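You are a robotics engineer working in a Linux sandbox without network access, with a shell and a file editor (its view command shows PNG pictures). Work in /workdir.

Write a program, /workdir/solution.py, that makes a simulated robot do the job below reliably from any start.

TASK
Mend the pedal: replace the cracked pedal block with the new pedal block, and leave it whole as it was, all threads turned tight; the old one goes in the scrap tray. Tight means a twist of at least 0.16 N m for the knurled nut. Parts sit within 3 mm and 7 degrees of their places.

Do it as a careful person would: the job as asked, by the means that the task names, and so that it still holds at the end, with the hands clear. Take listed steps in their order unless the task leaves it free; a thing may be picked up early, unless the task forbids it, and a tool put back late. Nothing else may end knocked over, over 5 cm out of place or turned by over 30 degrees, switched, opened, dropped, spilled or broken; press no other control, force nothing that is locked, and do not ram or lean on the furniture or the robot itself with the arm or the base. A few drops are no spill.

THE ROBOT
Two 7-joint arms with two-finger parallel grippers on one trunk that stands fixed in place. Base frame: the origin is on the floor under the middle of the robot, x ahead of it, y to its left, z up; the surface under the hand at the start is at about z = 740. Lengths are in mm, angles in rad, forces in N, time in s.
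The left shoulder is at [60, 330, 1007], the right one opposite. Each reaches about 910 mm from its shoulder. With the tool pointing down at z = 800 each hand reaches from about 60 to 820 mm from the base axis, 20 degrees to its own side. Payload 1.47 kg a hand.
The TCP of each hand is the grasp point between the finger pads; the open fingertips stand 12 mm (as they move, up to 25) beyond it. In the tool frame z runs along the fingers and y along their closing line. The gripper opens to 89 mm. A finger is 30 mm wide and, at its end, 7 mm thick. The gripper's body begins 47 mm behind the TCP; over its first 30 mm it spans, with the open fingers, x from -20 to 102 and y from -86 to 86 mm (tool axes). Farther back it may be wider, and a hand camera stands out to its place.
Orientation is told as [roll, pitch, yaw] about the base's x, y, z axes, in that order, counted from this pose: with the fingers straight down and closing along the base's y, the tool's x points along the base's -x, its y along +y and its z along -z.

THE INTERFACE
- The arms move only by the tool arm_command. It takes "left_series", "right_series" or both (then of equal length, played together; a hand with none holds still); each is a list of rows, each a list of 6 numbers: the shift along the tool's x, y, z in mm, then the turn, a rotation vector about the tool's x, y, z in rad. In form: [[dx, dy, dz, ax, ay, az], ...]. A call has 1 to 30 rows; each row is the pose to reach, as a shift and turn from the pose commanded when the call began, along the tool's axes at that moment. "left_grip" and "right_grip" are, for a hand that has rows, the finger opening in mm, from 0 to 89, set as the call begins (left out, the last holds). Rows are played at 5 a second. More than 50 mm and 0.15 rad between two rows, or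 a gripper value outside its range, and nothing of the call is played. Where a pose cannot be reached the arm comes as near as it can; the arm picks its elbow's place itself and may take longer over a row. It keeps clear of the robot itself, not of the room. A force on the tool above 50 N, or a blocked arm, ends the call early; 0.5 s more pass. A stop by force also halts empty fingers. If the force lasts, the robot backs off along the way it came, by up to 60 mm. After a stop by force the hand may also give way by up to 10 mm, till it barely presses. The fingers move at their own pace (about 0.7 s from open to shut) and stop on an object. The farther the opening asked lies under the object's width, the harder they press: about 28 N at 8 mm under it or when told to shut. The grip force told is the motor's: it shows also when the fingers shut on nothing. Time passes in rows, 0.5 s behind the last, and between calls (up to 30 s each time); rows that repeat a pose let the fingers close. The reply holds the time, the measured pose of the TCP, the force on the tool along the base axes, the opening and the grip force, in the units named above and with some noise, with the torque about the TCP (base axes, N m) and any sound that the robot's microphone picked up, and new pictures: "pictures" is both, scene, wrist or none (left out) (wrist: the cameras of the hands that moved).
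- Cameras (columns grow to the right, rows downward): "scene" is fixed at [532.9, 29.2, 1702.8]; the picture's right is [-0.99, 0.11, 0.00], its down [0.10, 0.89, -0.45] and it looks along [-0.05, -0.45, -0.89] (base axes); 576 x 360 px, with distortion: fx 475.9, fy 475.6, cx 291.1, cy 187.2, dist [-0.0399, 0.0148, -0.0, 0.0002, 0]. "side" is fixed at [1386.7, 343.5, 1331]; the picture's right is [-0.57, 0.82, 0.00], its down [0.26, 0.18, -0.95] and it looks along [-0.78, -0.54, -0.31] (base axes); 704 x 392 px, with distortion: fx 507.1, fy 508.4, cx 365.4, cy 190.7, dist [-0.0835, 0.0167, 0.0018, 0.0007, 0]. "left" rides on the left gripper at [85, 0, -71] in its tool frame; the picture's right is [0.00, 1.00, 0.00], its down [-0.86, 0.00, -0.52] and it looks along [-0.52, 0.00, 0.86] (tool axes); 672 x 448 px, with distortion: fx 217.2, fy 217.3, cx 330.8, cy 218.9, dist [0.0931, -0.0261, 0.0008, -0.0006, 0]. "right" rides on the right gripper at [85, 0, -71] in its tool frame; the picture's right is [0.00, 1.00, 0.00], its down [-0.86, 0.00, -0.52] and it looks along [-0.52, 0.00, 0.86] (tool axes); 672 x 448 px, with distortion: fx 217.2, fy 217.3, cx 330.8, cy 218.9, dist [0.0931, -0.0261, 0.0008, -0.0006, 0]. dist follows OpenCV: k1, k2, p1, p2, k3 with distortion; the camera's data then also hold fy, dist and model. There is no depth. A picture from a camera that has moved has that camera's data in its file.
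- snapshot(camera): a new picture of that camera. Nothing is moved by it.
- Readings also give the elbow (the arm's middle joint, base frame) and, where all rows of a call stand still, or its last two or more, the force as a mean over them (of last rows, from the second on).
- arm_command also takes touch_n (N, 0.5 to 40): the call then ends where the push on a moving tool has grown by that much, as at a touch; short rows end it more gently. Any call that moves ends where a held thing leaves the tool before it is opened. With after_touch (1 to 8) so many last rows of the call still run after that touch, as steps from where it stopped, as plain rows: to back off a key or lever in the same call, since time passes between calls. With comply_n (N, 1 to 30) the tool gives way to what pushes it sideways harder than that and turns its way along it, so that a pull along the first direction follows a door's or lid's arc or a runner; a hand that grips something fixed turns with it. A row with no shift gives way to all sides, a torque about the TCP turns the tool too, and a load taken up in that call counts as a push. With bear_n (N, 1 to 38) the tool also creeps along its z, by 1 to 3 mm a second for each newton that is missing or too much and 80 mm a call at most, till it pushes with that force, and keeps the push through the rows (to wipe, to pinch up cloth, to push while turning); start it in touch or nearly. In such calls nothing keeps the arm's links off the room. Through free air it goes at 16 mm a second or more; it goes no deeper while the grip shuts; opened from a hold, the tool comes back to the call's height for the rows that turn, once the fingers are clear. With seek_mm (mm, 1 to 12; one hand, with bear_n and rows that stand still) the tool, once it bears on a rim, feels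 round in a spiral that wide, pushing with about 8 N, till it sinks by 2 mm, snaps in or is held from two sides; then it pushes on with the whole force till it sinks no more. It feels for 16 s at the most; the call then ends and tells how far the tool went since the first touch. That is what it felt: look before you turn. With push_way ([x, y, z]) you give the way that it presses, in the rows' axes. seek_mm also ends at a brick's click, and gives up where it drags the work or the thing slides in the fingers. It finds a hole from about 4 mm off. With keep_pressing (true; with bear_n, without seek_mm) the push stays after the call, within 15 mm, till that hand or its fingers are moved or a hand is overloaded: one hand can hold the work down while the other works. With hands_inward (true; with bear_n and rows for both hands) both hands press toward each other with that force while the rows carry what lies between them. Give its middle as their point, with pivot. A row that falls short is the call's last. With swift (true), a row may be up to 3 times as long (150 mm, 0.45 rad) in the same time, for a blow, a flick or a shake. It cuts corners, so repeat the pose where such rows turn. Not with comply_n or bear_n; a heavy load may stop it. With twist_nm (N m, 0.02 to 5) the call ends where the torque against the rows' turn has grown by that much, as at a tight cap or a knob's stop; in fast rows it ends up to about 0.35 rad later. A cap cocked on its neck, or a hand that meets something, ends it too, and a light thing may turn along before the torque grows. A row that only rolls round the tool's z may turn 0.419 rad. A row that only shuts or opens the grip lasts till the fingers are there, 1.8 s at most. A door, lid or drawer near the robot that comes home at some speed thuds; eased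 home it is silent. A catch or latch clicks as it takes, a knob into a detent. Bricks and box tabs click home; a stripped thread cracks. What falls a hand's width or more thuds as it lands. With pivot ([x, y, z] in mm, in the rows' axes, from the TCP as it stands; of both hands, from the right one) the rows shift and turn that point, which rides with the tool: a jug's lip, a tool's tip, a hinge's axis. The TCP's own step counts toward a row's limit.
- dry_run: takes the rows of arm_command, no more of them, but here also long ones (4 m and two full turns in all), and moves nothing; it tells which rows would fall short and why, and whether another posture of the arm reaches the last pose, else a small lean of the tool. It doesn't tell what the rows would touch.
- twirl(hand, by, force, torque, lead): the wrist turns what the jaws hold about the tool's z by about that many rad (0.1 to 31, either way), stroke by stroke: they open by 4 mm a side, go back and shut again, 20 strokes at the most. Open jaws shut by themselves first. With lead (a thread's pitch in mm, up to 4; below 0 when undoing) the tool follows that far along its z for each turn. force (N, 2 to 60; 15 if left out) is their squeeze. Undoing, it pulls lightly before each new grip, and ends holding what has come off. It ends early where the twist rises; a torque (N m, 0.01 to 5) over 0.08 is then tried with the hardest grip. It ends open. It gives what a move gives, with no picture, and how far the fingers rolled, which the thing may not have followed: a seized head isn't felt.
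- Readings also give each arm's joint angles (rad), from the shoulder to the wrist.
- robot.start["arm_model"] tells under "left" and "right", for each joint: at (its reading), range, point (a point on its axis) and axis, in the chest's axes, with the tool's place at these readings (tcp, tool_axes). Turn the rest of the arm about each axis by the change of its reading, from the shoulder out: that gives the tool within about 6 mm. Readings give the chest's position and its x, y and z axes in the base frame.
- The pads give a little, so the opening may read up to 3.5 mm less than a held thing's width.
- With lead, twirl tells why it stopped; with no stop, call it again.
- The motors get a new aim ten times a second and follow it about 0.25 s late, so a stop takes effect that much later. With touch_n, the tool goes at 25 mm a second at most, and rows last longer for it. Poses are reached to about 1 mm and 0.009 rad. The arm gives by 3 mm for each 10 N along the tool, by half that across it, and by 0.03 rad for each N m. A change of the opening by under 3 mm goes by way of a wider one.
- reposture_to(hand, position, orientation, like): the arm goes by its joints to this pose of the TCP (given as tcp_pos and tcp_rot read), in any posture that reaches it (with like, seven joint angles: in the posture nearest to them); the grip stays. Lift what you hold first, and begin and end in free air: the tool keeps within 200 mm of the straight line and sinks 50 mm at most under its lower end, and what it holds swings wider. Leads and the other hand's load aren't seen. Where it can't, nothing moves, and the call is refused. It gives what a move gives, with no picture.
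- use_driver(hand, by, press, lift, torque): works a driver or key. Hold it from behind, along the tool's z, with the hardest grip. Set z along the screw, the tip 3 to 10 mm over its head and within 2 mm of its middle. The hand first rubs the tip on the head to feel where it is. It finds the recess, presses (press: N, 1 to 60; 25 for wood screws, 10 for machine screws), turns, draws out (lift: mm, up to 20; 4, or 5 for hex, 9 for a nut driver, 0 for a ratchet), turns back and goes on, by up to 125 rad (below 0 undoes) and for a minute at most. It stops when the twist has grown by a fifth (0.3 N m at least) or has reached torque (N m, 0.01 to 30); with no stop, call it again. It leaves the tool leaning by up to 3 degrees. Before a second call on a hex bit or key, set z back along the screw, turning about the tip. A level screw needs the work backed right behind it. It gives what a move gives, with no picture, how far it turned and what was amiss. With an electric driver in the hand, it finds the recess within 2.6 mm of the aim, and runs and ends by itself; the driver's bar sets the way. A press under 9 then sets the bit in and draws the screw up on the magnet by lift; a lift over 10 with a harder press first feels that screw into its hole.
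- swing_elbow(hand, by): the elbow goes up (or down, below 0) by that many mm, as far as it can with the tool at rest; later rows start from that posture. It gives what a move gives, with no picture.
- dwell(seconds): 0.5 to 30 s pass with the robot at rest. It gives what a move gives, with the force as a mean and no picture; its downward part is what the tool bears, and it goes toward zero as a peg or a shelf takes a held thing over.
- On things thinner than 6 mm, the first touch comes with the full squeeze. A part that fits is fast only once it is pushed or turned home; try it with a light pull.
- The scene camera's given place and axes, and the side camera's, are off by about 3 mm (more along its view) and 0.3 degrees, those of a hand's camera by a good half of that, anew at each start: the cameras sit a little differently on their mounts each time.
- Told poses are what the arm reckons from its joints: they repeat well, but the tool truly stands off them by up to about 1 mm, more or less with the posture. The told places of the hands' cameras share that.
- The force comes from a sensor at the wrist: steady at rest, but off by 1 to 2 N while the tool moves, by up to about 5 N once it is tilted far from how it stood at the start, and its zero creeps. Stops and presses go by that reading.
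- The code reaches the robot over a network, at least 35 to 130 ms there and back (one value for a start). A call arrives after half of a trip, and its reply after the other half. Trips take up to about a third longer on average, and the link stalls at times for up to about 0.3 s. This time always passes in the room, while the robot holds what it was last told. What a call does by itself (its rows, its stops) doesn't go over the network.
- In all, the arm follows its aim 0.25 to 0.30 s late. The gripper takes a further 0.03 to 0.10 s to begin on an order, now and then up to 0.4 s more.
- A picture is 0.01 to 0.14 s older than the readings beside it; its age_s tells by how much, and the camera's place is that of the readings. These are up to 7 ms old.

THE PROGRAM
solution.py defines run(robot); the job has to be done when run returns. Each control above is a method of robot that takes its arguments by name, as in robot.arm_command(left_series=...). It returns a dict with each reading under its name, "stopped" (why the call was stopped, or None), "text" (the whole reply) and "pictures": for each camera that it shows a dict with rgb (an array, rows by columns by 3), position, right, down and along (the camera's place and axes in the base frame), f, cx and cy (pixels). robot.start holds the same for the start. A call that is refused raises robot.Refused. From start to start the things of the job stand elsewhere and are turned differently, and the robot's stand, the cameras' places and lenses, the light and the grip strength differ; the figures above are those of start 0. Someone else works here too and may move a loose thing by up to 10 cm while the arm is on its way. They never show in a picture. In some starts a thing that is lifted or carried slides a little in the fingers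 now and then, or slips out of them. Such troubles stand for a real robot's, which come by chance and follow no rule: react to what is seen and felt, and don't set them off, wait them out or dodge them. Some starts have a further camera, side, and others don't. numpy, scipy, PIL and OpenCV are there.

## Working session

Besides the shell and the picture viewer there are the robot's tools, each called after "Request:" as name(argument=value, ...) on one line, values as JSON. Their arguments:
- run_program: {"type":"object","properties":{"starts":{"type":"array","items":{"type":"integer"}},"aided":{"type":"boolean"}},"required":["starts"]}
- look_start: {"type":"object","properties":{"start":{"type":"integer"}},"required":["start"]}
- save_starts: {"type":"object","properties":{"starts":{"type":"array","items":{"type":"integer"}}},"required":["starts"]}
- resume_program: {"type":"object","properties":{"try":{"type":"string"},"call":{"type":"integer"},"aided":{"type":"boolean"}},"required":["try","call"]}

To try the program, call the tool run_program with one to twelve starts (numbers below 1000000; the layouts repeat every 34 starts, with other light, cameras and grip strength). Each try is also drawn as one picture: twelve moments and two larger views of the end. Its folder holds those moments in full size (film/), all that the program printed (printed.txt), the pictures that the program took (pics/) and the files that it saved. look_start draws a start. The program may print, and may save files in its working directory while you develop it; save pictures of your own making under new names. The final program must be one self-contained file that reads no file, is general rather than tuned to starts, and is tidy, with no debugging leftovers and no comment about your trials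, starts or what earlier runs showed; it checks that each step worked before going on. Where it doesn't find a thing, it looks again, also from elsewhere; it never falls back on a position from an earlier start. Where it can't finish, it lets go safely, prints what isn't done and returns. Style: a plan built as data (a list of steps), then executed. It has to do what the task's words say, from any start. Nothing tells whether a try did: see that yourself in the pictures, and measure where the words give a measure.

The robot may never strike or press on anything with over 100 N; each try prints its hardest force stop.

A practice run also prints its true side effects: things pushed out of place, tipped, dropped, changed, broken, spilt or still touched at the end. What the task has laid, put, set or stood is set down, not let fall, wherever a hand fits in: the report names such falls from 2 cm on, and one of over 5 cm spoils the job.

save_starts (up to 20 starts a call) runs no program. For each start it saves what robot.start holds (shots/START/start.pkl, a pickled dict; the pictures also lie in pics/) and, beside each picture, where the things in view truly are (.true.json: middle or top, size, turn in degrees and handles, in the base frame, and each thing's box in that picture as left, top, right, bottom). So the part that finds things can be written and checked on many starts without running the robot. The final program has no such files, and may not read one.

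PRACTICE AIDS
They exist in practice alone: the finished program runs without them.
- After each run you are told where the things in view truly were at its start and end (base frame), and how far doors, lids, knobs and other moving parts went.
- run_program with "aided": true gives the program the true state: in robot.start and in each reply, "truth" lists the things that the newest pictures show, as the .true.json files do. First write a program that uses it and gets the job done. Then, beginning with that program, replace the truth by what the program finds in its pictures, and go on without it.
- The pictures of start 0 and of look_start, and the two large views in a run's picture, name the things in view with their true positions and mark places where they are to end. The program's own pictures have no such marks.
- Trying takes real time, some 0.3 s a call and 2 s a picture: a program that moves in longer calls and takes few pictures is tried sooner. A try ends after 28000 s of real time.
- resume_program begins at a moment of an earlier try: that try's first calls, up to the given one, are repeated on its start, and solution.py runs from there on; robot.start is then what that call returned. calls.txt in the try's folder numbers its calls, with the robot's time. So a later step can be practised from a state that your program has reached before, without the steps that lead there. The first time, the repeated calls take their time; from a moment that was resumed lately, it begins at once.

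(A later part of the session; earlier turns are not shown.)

View /tmp/v.png

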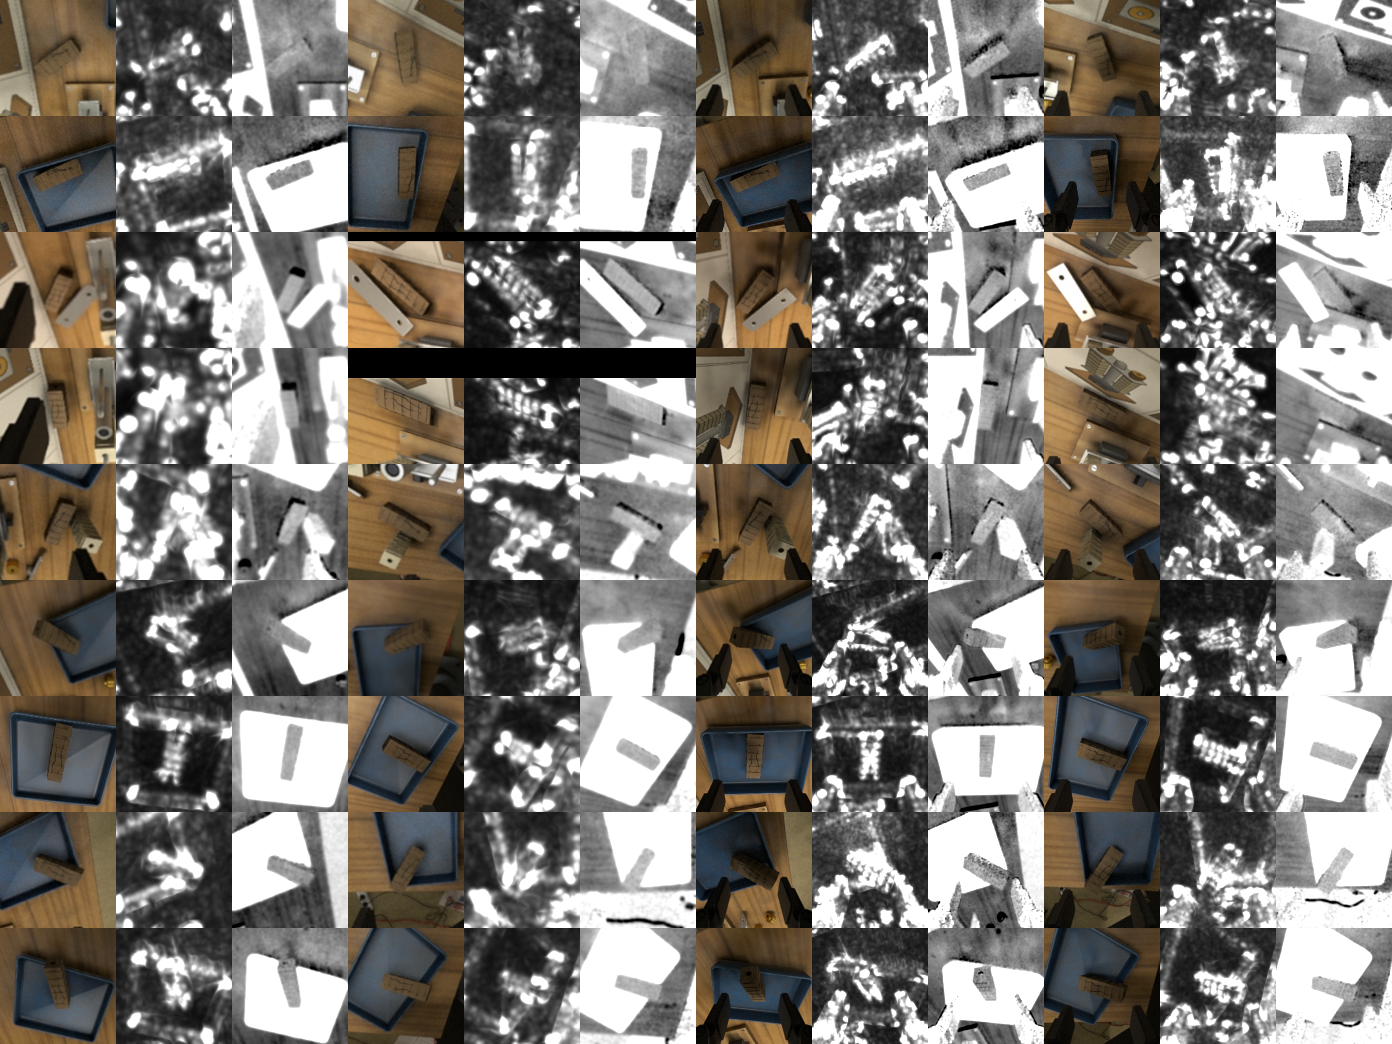

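```bash
cd /workdir && ls && cat build.sh && cat src/p0_head.py src/p1_vision.py
```

```text
__pycache__
build.sh
dev
pics
runs
shots
solution.py
src
src_v12
src_v15
start0
#!/bin/bash
cd /workdir/src
if [ "$1" = final ]; then cat p?_*.py > ../solution.py; else cat p?_*.py dbg.py > ../solution.py; fi
python -m py_compile ../solution.py && wc -l ../solution.py
"""Mend the pedal: swap the cracked block for the new one and screw the pedal together again.

Lengths are in mm and angles in rad. Positions are in the robot's base frame.
"""
from dataclasses import dataclass
from itertools import product

import cv2
import numpy as np
from scipy import ndimage
from scipy.optimize import least_squares, minimize
from scipy.spatial.transform import Rotation

UP = np.array([0.0, 0.0, 1.0])
TABLE = 740.0

# The pedal and its parts; heights count from the table.
ROD_OFFSET = 33.0
BLOCK_SEAT = 50.0
PLATE_SEAT = 122.0
NUT_SEAT = 125.0
STUD_TOP = 133.0
CAP_TOP = 137.0
NUT_TOP = 143.0
THREAD = 12 * np.pi
TRAY_HALF = np.array([55.0, 75.0])
TRAY_FLOOR = 4.0
TRAY_RIM = 30.0


def wrap(angle, period=2 * np.pi):
    return (angle + period / 2) % period - period / 2


def heading(angle):
    return np.array([np.cos(angle), np.sin(angle), 0.0])


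def turned(axis, angle):
    return Rotation.from_rotvec(np.multiply(axis, angle)).as_matrix()


def turn_between(first, second):
    """The rotation vector, in the base frame, that takes one set of axes to another."""
    return Rotation.from_matrix(second @ first.T).as_rotvec()


def at_height(point, z):
    return np.array([point[0], point[1], z], float)


def apart(a, b):
    return float(np.hypot(a[0] - b[0], a[1] - b[1]))


# ---------------------------------------------------------------- pictures

LIGHT, RED, YELLOW = 0, 1, 2


class View:
    """A picture with its camera. Its layers are log brightness and two log colour ratios, all counted from wood."""

    def __init__(self, picture, on_hand=False, mount_error=np.zeros(6)):
        self.picture = picture
        self.told_axes = np.array([picture["right"], picture["down"], picture["along"]], float)
        self.correct(mount_error)
        rgb = cv2.GaussianBlur(np.asarray(picture["rgb"], np.float32), (0, 0), 0.5) + 4.0
        logs = np.log(rgb)
        layers = np.dstack([np.log(rgb.mean(2)), logs[..., 0] - logs[..., 1], logs[..., 1] - logs[..., 2]])
        if on_hand:
            layers = layers[:int(0.86 * len(layers))]
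        self.layers = layers - self.wood_colour(layers)

    @staticmethod
    def wood_colour(layers):
        pixels = layers[::3, ::3].reshape(-1, 3)
        brown = pixels[(np.abs(pixels[:, RED] - 0.28) < 0.16) & (np.abs(pixels[:, YELLOW] - 0.5) < 0.22)]
        if len(brown) < 50:
            return np.float32([np.median(pixels[:, LIGHT]), 0.26, 0.48])
        return np.median(brown[brown[:, LIGHT] > np.percentile(brown[:, LIGHT], 85) - 0.4], axis=0)

    def correct(self, mount_error):
        self.origin = np.asarray(self.picture["position"], float) + mount_error[:3] @ self.told_axes
        self.axes = Rotation.from_rotvec(mount_error[3:]).as_matrix().T @ self.told_axes

    def project(self, points):
        pic = self.picture
        local = (np.asarray(points, float) - self.origin) @ self.axes.T
        depth = np.maximum(local[..., 2], 1e-3)
        x, y = local[..., 0] / depth, local[..., 1] / depth
        k1, k2, p1, p2, k3 = pic.get("dist", np.zeros(5))
        beyond = x * x + y * y > 3.6
        x, y = np.where(beyond, 0.0, x), np.where(beyond, 0.0, y)
        r2 = x * x + y * y
        gain = 1 + r2 * (k1 + r2 * (k2 + r2 * k3))
        column = pic["f"] * (x * gain + 2 * p1 * x * y + p2 * (r2 + 2 * x * x)) + pic["cx"]
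        row = pic.get("fy", pic["f"]) * (y * gain + p1 * (r2 + 2 * y * y) + 2 * p2 * x * y) + pic["cy"]
        return np.where(beyond[..., None], -100.0, np.stack([column, row], -1))

    def behind(self, point, z):
        """Where the line of sight through a point meets a height."""
        return self.origin + (point - self.origin) * (z - self.origin[2]) / (point[2] - self.origin[2])

    def sample(self, points):
        """The layers where these points show; black where they lie outside the picture."""
        pixels = self.project(points)
        where = pixels.reshape(-1, 2)[:, ::-1].T
        values = [ndimage.map_coordinates(self.layers[..., k], where, order=1, cval=blank)
                  for k, blank in enumerate((-3.0, -0.2, -0.4))]
        return np.stack(values, -1).reshape(pixels.shape[:-1] + (3,))


def grid(centre, half, step, axes=np.eye(3)):
    """Points of a square round centre, in the plane of the first two of the axes."""
    ticks = np.arange(-round(half / step), round(half / step) + 1) * step
    a, b = np.meshgrid(ticks, ticks)
    return centre + a[..., None] * axes[:, 0] + b[..., None] * axes[:, 1]


def ring_mean(layer, inner, outer, step):
    radius = np.linalg.norm(grid(np.zeros(3), outer + step, step), axis=-1)
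    kernel = np.clip((outer - radius) / step + 0.5, 0, 1)
    if inner:
        kernel -= np.clip((inner - radius) / step + 0.5, 0, 1)
    return cv2.filter2D(layer, -1, np.float32(kernel / kernel.sum()), borderType=cv2.BORDER_REPLICATE)


def shifted(layer, offset, step):
    """The layer as read at an offset from each cell."""
    matrix = np.float32([[1, 0, -offset[0] / step], [0, 1, -offset[1] / step]])
    return cv2.warpAffine(layer, matrix, layer.shape[::-1], borderMode=cv2.BORDER_REPLICATE)


def peaks(score, spacing, count, floor):
    tops = np.argwhere((score == ndimage.maximum_filter(score, int(spacing) | 1)) & (score > floor))
    return sorted(map(tuple, tops), key=lambda cell: -score[cell])[:count]


def find_bore(view, centre, radius, search, axes=np.eye(3)):
    """The middle of the dark hole near centre, in the plane of the axes, and its contrast."""
    step = 0.25
    points = grid(centre, search + radius + 4, step, axes)
    light = view.sample(points)[..., LIGHT]
    contrast = ring_mean(light, radius + 0.4, radius + 3, step) - ring_mean(light, 1.0, radius - 0.4, step)
    contrast[np.linalg.norm(points - centre, axis=-1) > search] = -9
    best = np.unravel_index(contrast.argmax(), contrast.shape)
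    weight = np.maximum(contrast - 0.9 * contrast[best], 0) + 1e-9 * (contrast == contrast[best])
    weight[np.linalg.norm(points - points[best], axis=-1) > 2] = 0
    return np.tensordot(weight, points, 2) / weight.sum(), float(contrast[best])


def pedal_candidates(views, centre, half, step):
    """Places and directions of two brass nuts with steel between them, best first, with their scores."""
    points = grid(at_height(centre, TABLE + NUT_TOP - 2), half, step)
    maps = []
    for view in views:
        layers = view.sample(points)
        light, yellow = layers[..., LIGHT], layers[..., YELLOW]
        bore = ring_mean(light, 5, 9, step) - ring_mean(light, 0, 3, step)
        brass = np.minimum(ring_mean(yellow, 3, 9, step), 0.45) + np.clip(bore, -0.1, 0.35)
        maps.append((brass, np.maximum(ring_mean(yellow, 0, 6, step), -0.45)))
    angles = np.radians(np.arange(0, 180, 5))
    scores = np.zeros((len(angles),) + points.shape[:2], np.float32)
    for score, angle in zip(scores, angles):
        along = heading(angle)
        for brass, tint in maps:
            nuts = np.minimum(shifted(brass, ROD_OFFSET * along, step), shifted(brass, -ROD_OFFSET * along, step))
            between = np.maximum.reduce([tint, shifted(tint, 10 * along, step), shifted(tint, -10 * along, step)])
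            score += np.maximum(nuts - between - 0.15, 0) * (nuts > -0.15)
    best = scores.max(0)
    return [(at_height(points[cell], TABLE), angles[scores[:, cell[0], cell[1]].argmax()], float(best[cell]))
            for cell in peaks(best, 60 / step, 3, 0.15)]


def fit_pedal(sightings, centre, angle, top):
    """The pedal's middle and direction and the hand camera's mounting error, from its views of both nuts' bores."""
    seen = [(view, view.project(bores)) for view, bores in sightings]
    usual_error = np.array([1.2, 1.2, 2.0, 0.002, 0.002, 0.002])

    def misfit(x):
        bores = at_height(x, top) + np.outer([-1, 1], ROD_OFFSET * heading(x[2]))
        errors = [x[3:]]
        for view, pixels in seen:
            view.correct(x[3:] * usual_error)
            errors.append((view.project(bores) - pixels).ravel() / 0.5)
        return np.concatenate(errors)

    fit = least_squares(misfit, np.r_[centre[:2], angle, np.zeros(6)], loss="soft_l1", diff_step=1e-5)
    return fit.x[:2], fit.x[2], fit.x[3:] * usual_error, float(np.abs(fit.fun[6:]).max() * 0.5)


def holes(view, centre, half, radius, floor=0.25):
    """Dark holes with an even, brighter rim in the level plane round centre."""
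    step = 1.0
    points = grid(centre, half, step)
    light = view.sample(points)[..., LIGHT]
    soft = ring_mean(light, 0, 1.5, step)
    rim = np.minimum.reduce([shifted(soft, (radius + 3) * heading(a), step) for a in np.arange(8) * np.pi / 4])
    contrast = rim - ring_mean(light, 0, radius - 1, step)
    return [find_bore(view, points[cell], radius, 1.5)[0] for cell in peaks(contrast, 9, 25, floor)]


def circle(centre, radius, count=24):
    return centre + radius * np.array([heading(a) for a in np.arange(count) * 2 * np.pi / count])


def unlike(a, b):
    """How far two colours lie apart."""
    return np.linalg.norm((a - b) * [1.0, 3.0, 2.0], axis=-1)


def is_brass(colour):
    """Brass is yellower than wood, and still yellow where it glares."""
    return colour[..., YELLOW] - 1.6 * np.minimum(colour[..., RED], 0) * (colour[..., LIGHT] > 0.2) > 0.17


def is_pale(colour):
    return (colour[..., RED] < -0.09) & (colour[..., YELLOW] < -0.12) & (colour[..., RED] > -0.38)


def is_wood(colour):
    light, red, yellow = np.moveaxis(colour, -1, 0)
    return (np.abs(red) < 0.07) & (np.abs(yellow) < 0.14) & (light > np.where(red > -0.03, -0.7, -0.4))


def blueness(colour):
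    return np.clip((-colour[..., RED] - colour[..., YELLOW] - 0.85) / 0.15, 0, 1)


def hole_pairs(view, centre, half, radius):
    found = holes(view, centre, half, radius)
    return [(a, b) for i, a in enumerate(found) for b in found[:i] if abs(apart(a, b) - 2 * ROD_OFFSET) < 3]


def see_pedal(view, centre, half):
    """The bores of the two nuts on the pedal, or None."""
    for a, b in hole_pairs(view, centre, half, 3.0):
        tints = [np.median(view.sample(circle(bore, 7)), axis=0)[YELLOW] for bore in (a, b)]
        between = np.median(view.sample(circle((a + b) / 2, 5)), axis=0)
        if is_pale(between) and min(tints) > between[YELLOW] - 0.05 and max(tints) > between[YELLOW] + 0.2:
            return np.array([a, b])
    return None


def outline_fit(view, centre, half_sizes, angles):
    """For each turn of a level rectangle: the contrast across each of its sides, and how uneven it is inside."""
    along = np.stack([np.cos(angles), np.sin(angles), 0 * angles], -1)[:, None]
    across = np.cross(UP, along)
    spread = np.linspace(-0.8, 0.8, 9)[:, None]
    a, b = half_sizes
    sides = [(along, a, across * b), (-along, a, across * b), (across, b, along * a), (-across, b, along * a)]
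    inner, outer = (np.stack([view.sample(centre + out * (reach + gap) + spread * run) for out, reach, run in sides], 1)
                    for gap in (-1.5, 1.5))
    usual = np.median(inner, axis=(1, 2), keepdims=True)
    return np.minimum(unlike(inner, outer), 0.8).mean(-1), unlike(inner, usual).mean((1, 2))


def best_angle(angles, scores, period):
    """The middle of the peak of a score over turns."""
    top = scores.argmax()
    offsets = wrap(angles - angles[top], period)
    weight = np.maximum(scores - scores[top] + 0.25 * np.ptp(scores), 1e-9) * (np.abs(offsets) < 0.3)
    return angles[top] + (weight * offsets).sum() / weight.sum()


def see_blocks(view, centre, half):
    """Standing cream blocks, by their square top with its bore: (middle of the top, turn, score)."""
    found = []
    angles = np.radians(np.arange(0.0, 90.0, 2.0))
    plates = see_plates(view, view.behind(centre, centre[2] - 69), 1.4 * half + 50)
    for bore in holes(view, centre, half, 3.4):
        if any(score > 0.55 and apart(view.behind(bore, middle[2]), middle) < 40 for middle, _, score in plates):
            continue
        if is_pale(np.median(view.sample(circle(bore, 8)), axis=0)):
            edges, uneven = outline_fit(view, bore, (12, 12), angles)
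            scores = edges.mean(1) - uneven
            top = scores.argmax()
            squareness = scores[top] - scores[(top + len(angles) // 2) % len(angles)]
            score = min(scores[top] + np.sort(edges[top])[1], 2.5 * squareness)
            found.append((bore, best_angle(angles, scores, np.pi / 2), score))
    return found


def see_nuts(view, centre, half):
    """Upright brass nuts, by their round top with its bore, which stays yellow when the top glares."""
    found = []
    for bore in holes(view, centre, half, 3.0):
        core, inner, outer = (view.sample(circle(bore, radius)) for radius in (1.0, 8.5, 13.5))
        glares = np.median(inner[:, LIGHT]) > 0.1 and np.median(core[:, YELLOW]) > 0.4
        if glares or is_brass(inner).mean() > 0.8:
            found.append((bore, 0.0, np.minimum(unlike(inner, outer), 0.8).mean()))
    return found


def see_plates(view, centre, half):
    """End plates that lie flat, by their two holes and their outline."""
    found = []
    for a, b in hole_pairs(view, centre, half, 3.8):
        if all(is_pale(np.median(view.sample(circle(hole, 8)), axis=0)) for hole in (a, b)):
            angle = np.arctan2(b[1] - a[1], b[0] - a[0])
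            edges, _ = outline_fit(view, (a + b) / 2, (49, 14), np.array([angle]))
            found.append(((a + b) / 2, angle, edges.mean()))
    return found


def best_rectangle(evidence, half_sizes, step):
    """The cell and turn of the rectangle with the highest mean evidence inside, and that mean."""
    offsets = grid(np.zeros(3), np.hypot(*half_sizes) + step, step)
    angles = np.radians(np.arange(0.0, 180.0, 5.0))
    means = []
    for angle in angles:
        inside = np.clip((half_sizes - np.abs(offsets @ turned(UP, angle))[..., :2]) / step + 0.5, 0, 1).prod(-1)
        means.append(cv2.filter2D(np.float32(evidence), -1, np.float32(inside / inside.sum()),
                                  borderType=cv2.BORDER_CONSTANT))
    means = np.array(means)
    scores = means.max((1, 2))
    best = means[scores.argmax()]
    labels, _ = ndimage.label(best >= best.max() - 0.01)
    plateau = np.argwhere(labels == labels.flat[best.argmax()])
    return tuple(np.round(plateau.mean(0)).astype(int)), best_angle(angles, scores, np.pi), float(best.max())


def see_tray(view, centre, half):
    """The blue tray: its middle, the turn of its short side, and the share of it that shows."""
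    step = 3.0
    points = grid(at_height(centre, centre[2] + 0.6 * TRAY_RIM), half + 90, step)
    colours = view.sample(points)
    cell, angle, share = best_rectangle(blueness(colours) - is_wood(colours), TRAY_HALF, step)
    return at_height(points[cell], centre[2]), angle, share


class TableMap:
    """Where the table shows bare wood round the pedal, and where the leaflet's lower edge runs."""

    STEP = 4.0

    def __init__(self, views, centre):
        self.centre = centre
        self.points = grid(centre, 400, self.STEP)
        colours = np.array([view.sample(self.points) for view in views])
        wood = is_wood(colours).sum(0) > 0.4 * (colours[..., LIGHT] > -1.3).sum(0)
        wood = ndimage.binary_opening(ndimage.binary_closing(wood), iterations=2)
        self.room = ndimage.distance_transform_edt(np.pad(wood, 1))[1:-1, 1:-1] * self.STEP
        pale = (is_pale(colours) & (colours[..., LIGHT] > -0.6) & (colours[..., YELLOW] > -0.45)).any(0)
        paper = self.points[ndimage.binary_opening(pale & ~wood, iterations=4)] - centre
        self.to_leaflet, self.leaflet_edge = np.zeros(3), 999.0
        if len(paper) > 300:
            self.fit_leaflet(self.points[wood] - centre, np.median(paper, axis=0))

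    def fit_leaflet(self, wood, paper):
        """Takes the line at which the wood ends most sharply on the paper's side."""
        edges, best = np.arange(48.0, 300.0, 2.0), 0
        for angle in np.arctan2(paper[1], paper[0]) + np.radians(np.arange(-50, 51, 2)):
            normal = heading(angle)
            depths = np.sort(wood[np.abs(wood @ np.cross(UP, normal)) < 200] @ normal)
            before, at, after = (np.searchsorted(depths, edges + shift) for shift in (-14, 0, 14))
            drop = (at - before) - (after - at)
            if drop.max() > best:
                best, self.to_leaflet, self.leaflet_edge = drop.max(), normal, edges[drop.argmax()]

    def bare(self, points):
        """The radius of bare table round each point."""
        cells = (np.reshape(points, (-1, 3))[:, 1::-1] - self.points[0, 0, 1::-1]) / self.STEP
        return ndimage.map_coordinates(self.room, cells.T, order=1)

    def rule_out(self, point):
        self.room = np.minimum(self.room, np.linalg.norm((self.points - point)[..., :2], axis=-1) - 20)

    def leaflet_gap(self, points):
        """How far points lie before or above the leaflet, which leans back from its lower edge."""
        height = points[:, 2] - self.centre[2]
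        before = self.leaflet_edge + 0.48 * height - (points - self.centre) @ self.to_leaflet
        return np.maximum(0.9 * before, height - 270)
```

```bash
cd /workdir && cat src/p2_arm.py && cat src/dbg.py
```

```text
# ---------------------------------------------------------------- the arm

FINGER_TIP = 25.0
FINGERS_DOWN = np.diag([-1.0, 1.0, -1.0])
WRIST_RANGE = 2.65
STILL = np.zeros(6)


class Setback(Exception):
    """A step didn't work out; it may be tried again."""


def pointing_down(yaw, lean=0.0):
    """The tool's axes with the fingers down, leaned about their closing line."""
    return turned(UP, yaw) @ turned([0, 1, 0], lean) @ FINGERS_DOWN


def yaw_of(rotation):
    return np.arctan2(-rotation[0, 1], rotation[1, 1])


def hand_points(opening):
    """Points on the outside of the hand, in the tool's axes."""
    gap = opening / 2
    finger = [(-15, 15, gap, gap + 8, 0, FINGER_TIP), (-15, 15, gap, gap + 13, -16, 0),
              (-12, 12, gap, gap + 20, -35, -16), (-8, 8, gap, gap + 32, -47, -33), (-8, 8, gap, gap + 43, -92, -45)]
    body = [(-23, 23, -54, 54, -70, -47), (-36, 36, -55, 55, -150, -70), (-59, -36, -21, 21, -121, -79),
            (36, 107, -15, 15, -125, -61), (-50, 50, -50, 50, -290, -150)]
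    mirrored = [(x0, x1, -y1, -y0, z0, z1) for x0, x1, y0, y1, z0, z1 in finger]
    points = []
    for box in np.reshape(finger + mirrored + body, (-1, 3, 2)):
        ticks = [np.linspace(low, high, int((high - low) / 14) + 2) for low, high in box]
        cells = np.stack(np.meshgrid(*ticks), -1).reshape(-1, 3)
        points.append(cells[((cells == box[:, 0]) | (cells == box[:, 1])).any(1)])
    return np.vstack(points)


class Arm:
    """One arm, moved by poses in the base frame."""

    def __init__(self, robot, side):
        self.robot, self.side, self.reading = robot, side, robot.start
        self.sense = 1 if side == "left" else -1
        shoulder = robot.start["arm_model"][side]["point"][0]
        self.shoulder = np.add(robot.start["chest position"], np.dot(shoulder, robot.start["chest axes"]))
        self.mount_error = np.zeros(6)
        self.take_aim(1.0)

    @property
    def position(self):
        return np.array(self.reading[self.side + "_tcp_pos"], float)

    @property
    def rotation(self):
        return Rotation.from_euler("xyz", self.reading[self.side + "_tcp_rot"]).as_matrix() @ FINGERS_DOWN

    @property
    def width(self):
        return self.reading[self.side + "_gripper_width"]

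    @property
    def twist(self):
        """The last joint's angle, counted anticlockwise from above."""
        return self.sense * self.reading[self.side + "_joint angles"][6]

    @property
    def stopped(self):
        return self.reading.get("stopped")

    def look(self):
        return View(self.robot.snapshot(camera=self.side)["pictures"][self.side], True, self.mount_error)

    def bearing(self, point):
        return np.arctan2(point[1] - self.shoulder[1], point[0] - self.shoulder[0])

    def easy_yaw(self, point):
        """The yaw that has the wrist near the middle of its range over a point."""
        return self.bearing(point) + np.pi

    def slack(self, position, rotation):
        """How far a pose lies inside the reach: the wrist's bend sits 247 behind the TCP and 76 beside the tool."""
        to_wrist = position - 247 * rotation[:, 2] - self.shoulder
        along = to_wrist @ rotation[:, 2]
        return 649 - np.hypot(along, np.linalg.norm(to_wrist - along * rotation[:, 2]) - 76)

    def within_reach(self, position, rotation):
        """The pose, tipped outward about the fingers' ends by as little as the reach asks for."""
        pivot = position + 20 * rotation[:, 2]
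        axis = np.cross(heading(self.bearing(position)), UP)
        for tip in np.arange(0.0, 0.7, 0.004):
            tipped = turned(axis, tip) @ rotation
            if self.slack(pivot - 20 * tipped[:, 2], tipped) >= 5:
                return pivot - 20 * tipped[:, 2], tipped
        raise Setback("a place is out of reach")

    def take_aim(self, share):
        """Moves the reckoning of the commanded pose toward the measured one; rows count from the commanded pose."""
        if share < 1:
            self.aim = self.aim + share * (self.position - self.aim)
            self.aim_rotation = turned(turn_between(self.aim_rotation, self.rotation), share) @ self.aim_rotation
        else:
            self.aim, self.aim_rotation = self.position, self.rotation
        self.doubt = max(share / (1 + share), 0.15)

    def command(self, rows, grip=None, **options):
        """Plays rows; tells whether they ran to their end."""
        options[self.side + "_series"] = np.asarray(rows, float).tolist()
        if grip is not None:
            options[self.side + "_grip"] = float(grip)
        self.reading = self.robot.arm_command(**options)
        self.aim = self.aim + self.aim_rotation @ rows[-1][:3]
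        self.aim_rotation = self.aim_rotation @ turned(rows[-1][3:], 1)
        if self.stopped or "bear_n" in options or not self.is_at(self.aim, self.aim_rotation):
            self.take_aim(1.0)
        elif np.linalg.norm(self.reading[self.side + "_force"]) < 1.5:
            self.take_aim(self.doubt)
        return not self.stopped

    def is_at(self, position, rotation):
        return np.linalg.norm(position - self.position) < 4 and np.linalg.norm(turn_between(rotation, self.rotation)) < 0.04

    def grip(self, opening):
        self.command([STILL], opening)

    def move(self, position, rotation, step=40.0, swing=None, hold=0, grip=None, **options):
        """Goes straight to a pose; swing is the way round the vertical, where the shorter one won't do."""
        start, start_rotation = self.aim, self.aim_rotation
        position, rotation = self.within_reach(position, rotation)
        if swing is None:
            swing = wrap(yaw_of(rotation) - yaw_of(start_rotation))
        rest = turn_between(start_rotation, turned(UP, -swing) @ rotation)
        count = int(max(np.linalg.norm(position - start) / step, (abs(swing) + np.linalg.norm(rest)) / 0.13)) + 1
        shares = np.r_[np.arange(1, count + 1) / count, np.ones(hold)]
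        for first in range(0, len(shares), 24):
            rows = [self.row_to(start + share * (position - start),
                                turned(UP, share * swing) @ turned(rest, share) @ start_rotation)
                    for share in shares[first:first + 24]]
            if not self.command(rows, grip, **options):
                return False
        return True

    def row_to(self, position, rotation):
        return np.r_[(position - self.aim) @ self.aim_rotation, turn_between(self.aim_rotation, rotation) @ self.aim_rotation]

    def roll(self, angle, step=0.41, lead=0.0, before=(), **options):
        """Rolls anticlockwise from above, rising by lead for each turn, after the rows given in before."""
        rows = list(before)
        start = rows[-1] if rows else np.zeros(6)
        count = int(abs(angle) / step) + 1
        rows += [start - np.array([0, 0, lead / (2 * np.pi), 0, 0, 1]) * angle * (k + 1) / count for k in range(count)]
        return self.command(rows, **options)

    def sweep(self, position, rotation, grip=None):
        """Goes to a pose through free air, the way round that keeps the wrist inside its range."""
        sideways = wrap(self.bearing(position) - self.bearing(self.position))
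        swing = min(wrap(yaw_of(rotation) - yaw_of(self.rotation)) + np.array([-2, 0, 2]) * np.pi,
                    key=lambda angle: abs(self.twist + angle - sideways))
        early = np.clip(self.twist + swing, -WRIST_RANGE, WRIST_RANGE) - self.twist
        if abs(early) > 0.5 and self.rotation[2, 2] < -0.97:
            yaw = yaw_of(self.rotation)
            if not self.roll(early, grip=grip):
                return False
            swing -= early + wrap(yaw_of(self.rotation) - yaw - early)
        return self.move(position, rotation, swing=swing, grip=grip)

    def twirl(self, angle, torque):
        self.reading = self.robot.twirl(hand=self.side, by=angle, force=30, torque=torque, lead=1.0)
        self.take_aim(1.0)


# ======== development only ========
import pickle, sys, traceback
class _Rec:
    def __init__(s, robot):
        s.r=robot; s.start=robot.start; s.Refused=robot.Refused; s.f=open('trace.txt','w'); s.pics=[]; s.job=None; s.n=0; s.t=0; s.last=robot.start
    def who(s):
        fr=sys._getframe(3); o=[]
        while fr and fr.f_code.co_name not in ('attempt','run'):
            o.append(fr.f_code.co_name); fr=fr.f_back
        return '.'.join(x for x in o[::-1] if x not in ('command','move','go'))
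    def note(s,x): s.f.write(x+'\n'); s.f.flush()
    def __getattr__(s,name):
        def call(**kw):
            s.n+=1; who=s.who()
            try: r=getattr(s.r,name)(**kw)
            except s.Refused as e:
                s.note(f'{s.n} REFUSED {who} {name} {kw} {e}'); raise
            h=kw.get('hand') or ('left' if 'left_series' in kw else 'right' if 'right_series' in kw else s.job.arm.side)
            if name=='snapshot':
                a=s.job.arm; T=[t for t in r.get('truth') or [] if 'centre' in t and any(k in t['name'] for k in ('block','knurled nut','end plate','tray'))]
                pic=r['pictures'][kw['camera']]
                s.pics.append(dict(n=s.n,tag=who,pic={k:v for k,v in pic.items() if k!='rgb'},jpg=cv2.imencode('.png',pic['rgb'])[1],p=a.position,R=a.rotation,w=a.width,truth=T,mount=a.mount_error,
                    centre=s.job.centre,angle=s.job.angle,parts={k:(p.place,p.foot,p.axes) for k,p in s.job.parts.items()}))
                ld=s.job.load; x=''
                if ld and T:
                    c=a.position+a.rotation@(ld.foot+ld.axes[:,2]*{18:9,15:7.5,72:36}[ld.kind.height])
                    t=min(T,key=lambda t:np.linalg.norm(t['centre']-c))
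                    x=f" held {t['name']} off(tool)={np.round((t['centre']-c)@a.rotation,1)} tilt={t['tilt']}"
                s.note(f"{s.n} PIC{len(s.pics)-1} {who}{x}")
            elif name!='dry_run':
                s.t=r['t']; rows=kw.get(h+'_series')
                o={k:v for k,v in kw.items() if 'series' not in k and k!='hand'}
                s.note(f"{s.n} t={r['t']} {who} {o} rows={len(rows) if rows else 0} p={r[h+'_tcp_pos']} r={r[h+'_tcp_rot']} F={r[h+'_force']} w={r[h+'_gripper_width']} gf={r[h+'_finger_force']} q7={r[h+'_joint angles'][6]}"
                       +(f" STOP {r['stopped']}" if r['stopped'] else '')+(' SHORT '+r['text'][:200] if 'reach' in r['text'] else '')+''.join(f' {k}={r[k]}' for k in ('fingers rolled','sound','sounds') if k in r)
                       +(' TEXT '+r['text'][:400] if 'seek_mm' in kw else ''))
            return r
        return call
CHECK_TIGHT=False
def check_tight(rec):
    j=rec.job; a=j.arm
    for name in ('first nut','second nut'):
        nut=j.parts[name]
        if nut.place!='pedal' or nut.turned_in<20 or j.parts['new block'].place!='pedal': return
        def yaw():
            a.look(); T=[t for t in rec.pics[-1]['truth'] if 'nut' in t['name'] and apart(t['centre'],j.seat(name))<5]
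            return T and T[0]['yaw']
        j.reach_round_nut(nut,0.3); y0=yaw(); a.grip(0); a.grip(0); t0=a.reading[a.side+'_wrist_torque'][2]; w=a.twist
        a.roll(-0.45,0.016,twist_nm=0.165); st=a.stopped; t1=a.reading[a.side+'_wrist_torque'][2]; w-=a.twist
        a.grip(32); print('TIGHT',name,y0,yaw(),'rolled %.2f'%w,t0,t1,bool(st))
    j.rise()
_run=run
def run(robot):
    rec=_Rec(robot); init=Job.__init__
    def hook(self,r): init(self,r); rec.job=self
    Job.__init__=hook
    global print
    import builtins
    def print(*a):
        builtins.print(f'[{rec.n} t={rec.t}]',*a); rec.note('PRINT '+' '.join(map(str,a)))
    try:
        _run(rec)
        if CHECK_TIGHT: check_tight(rec)
    except Exception: builtins.print(traceback.format_exc()[-1200:]); rec.note(traceback.format_exc())
    finally: pickle.dump(rec.pics,open('log.pkl','wb'))
```

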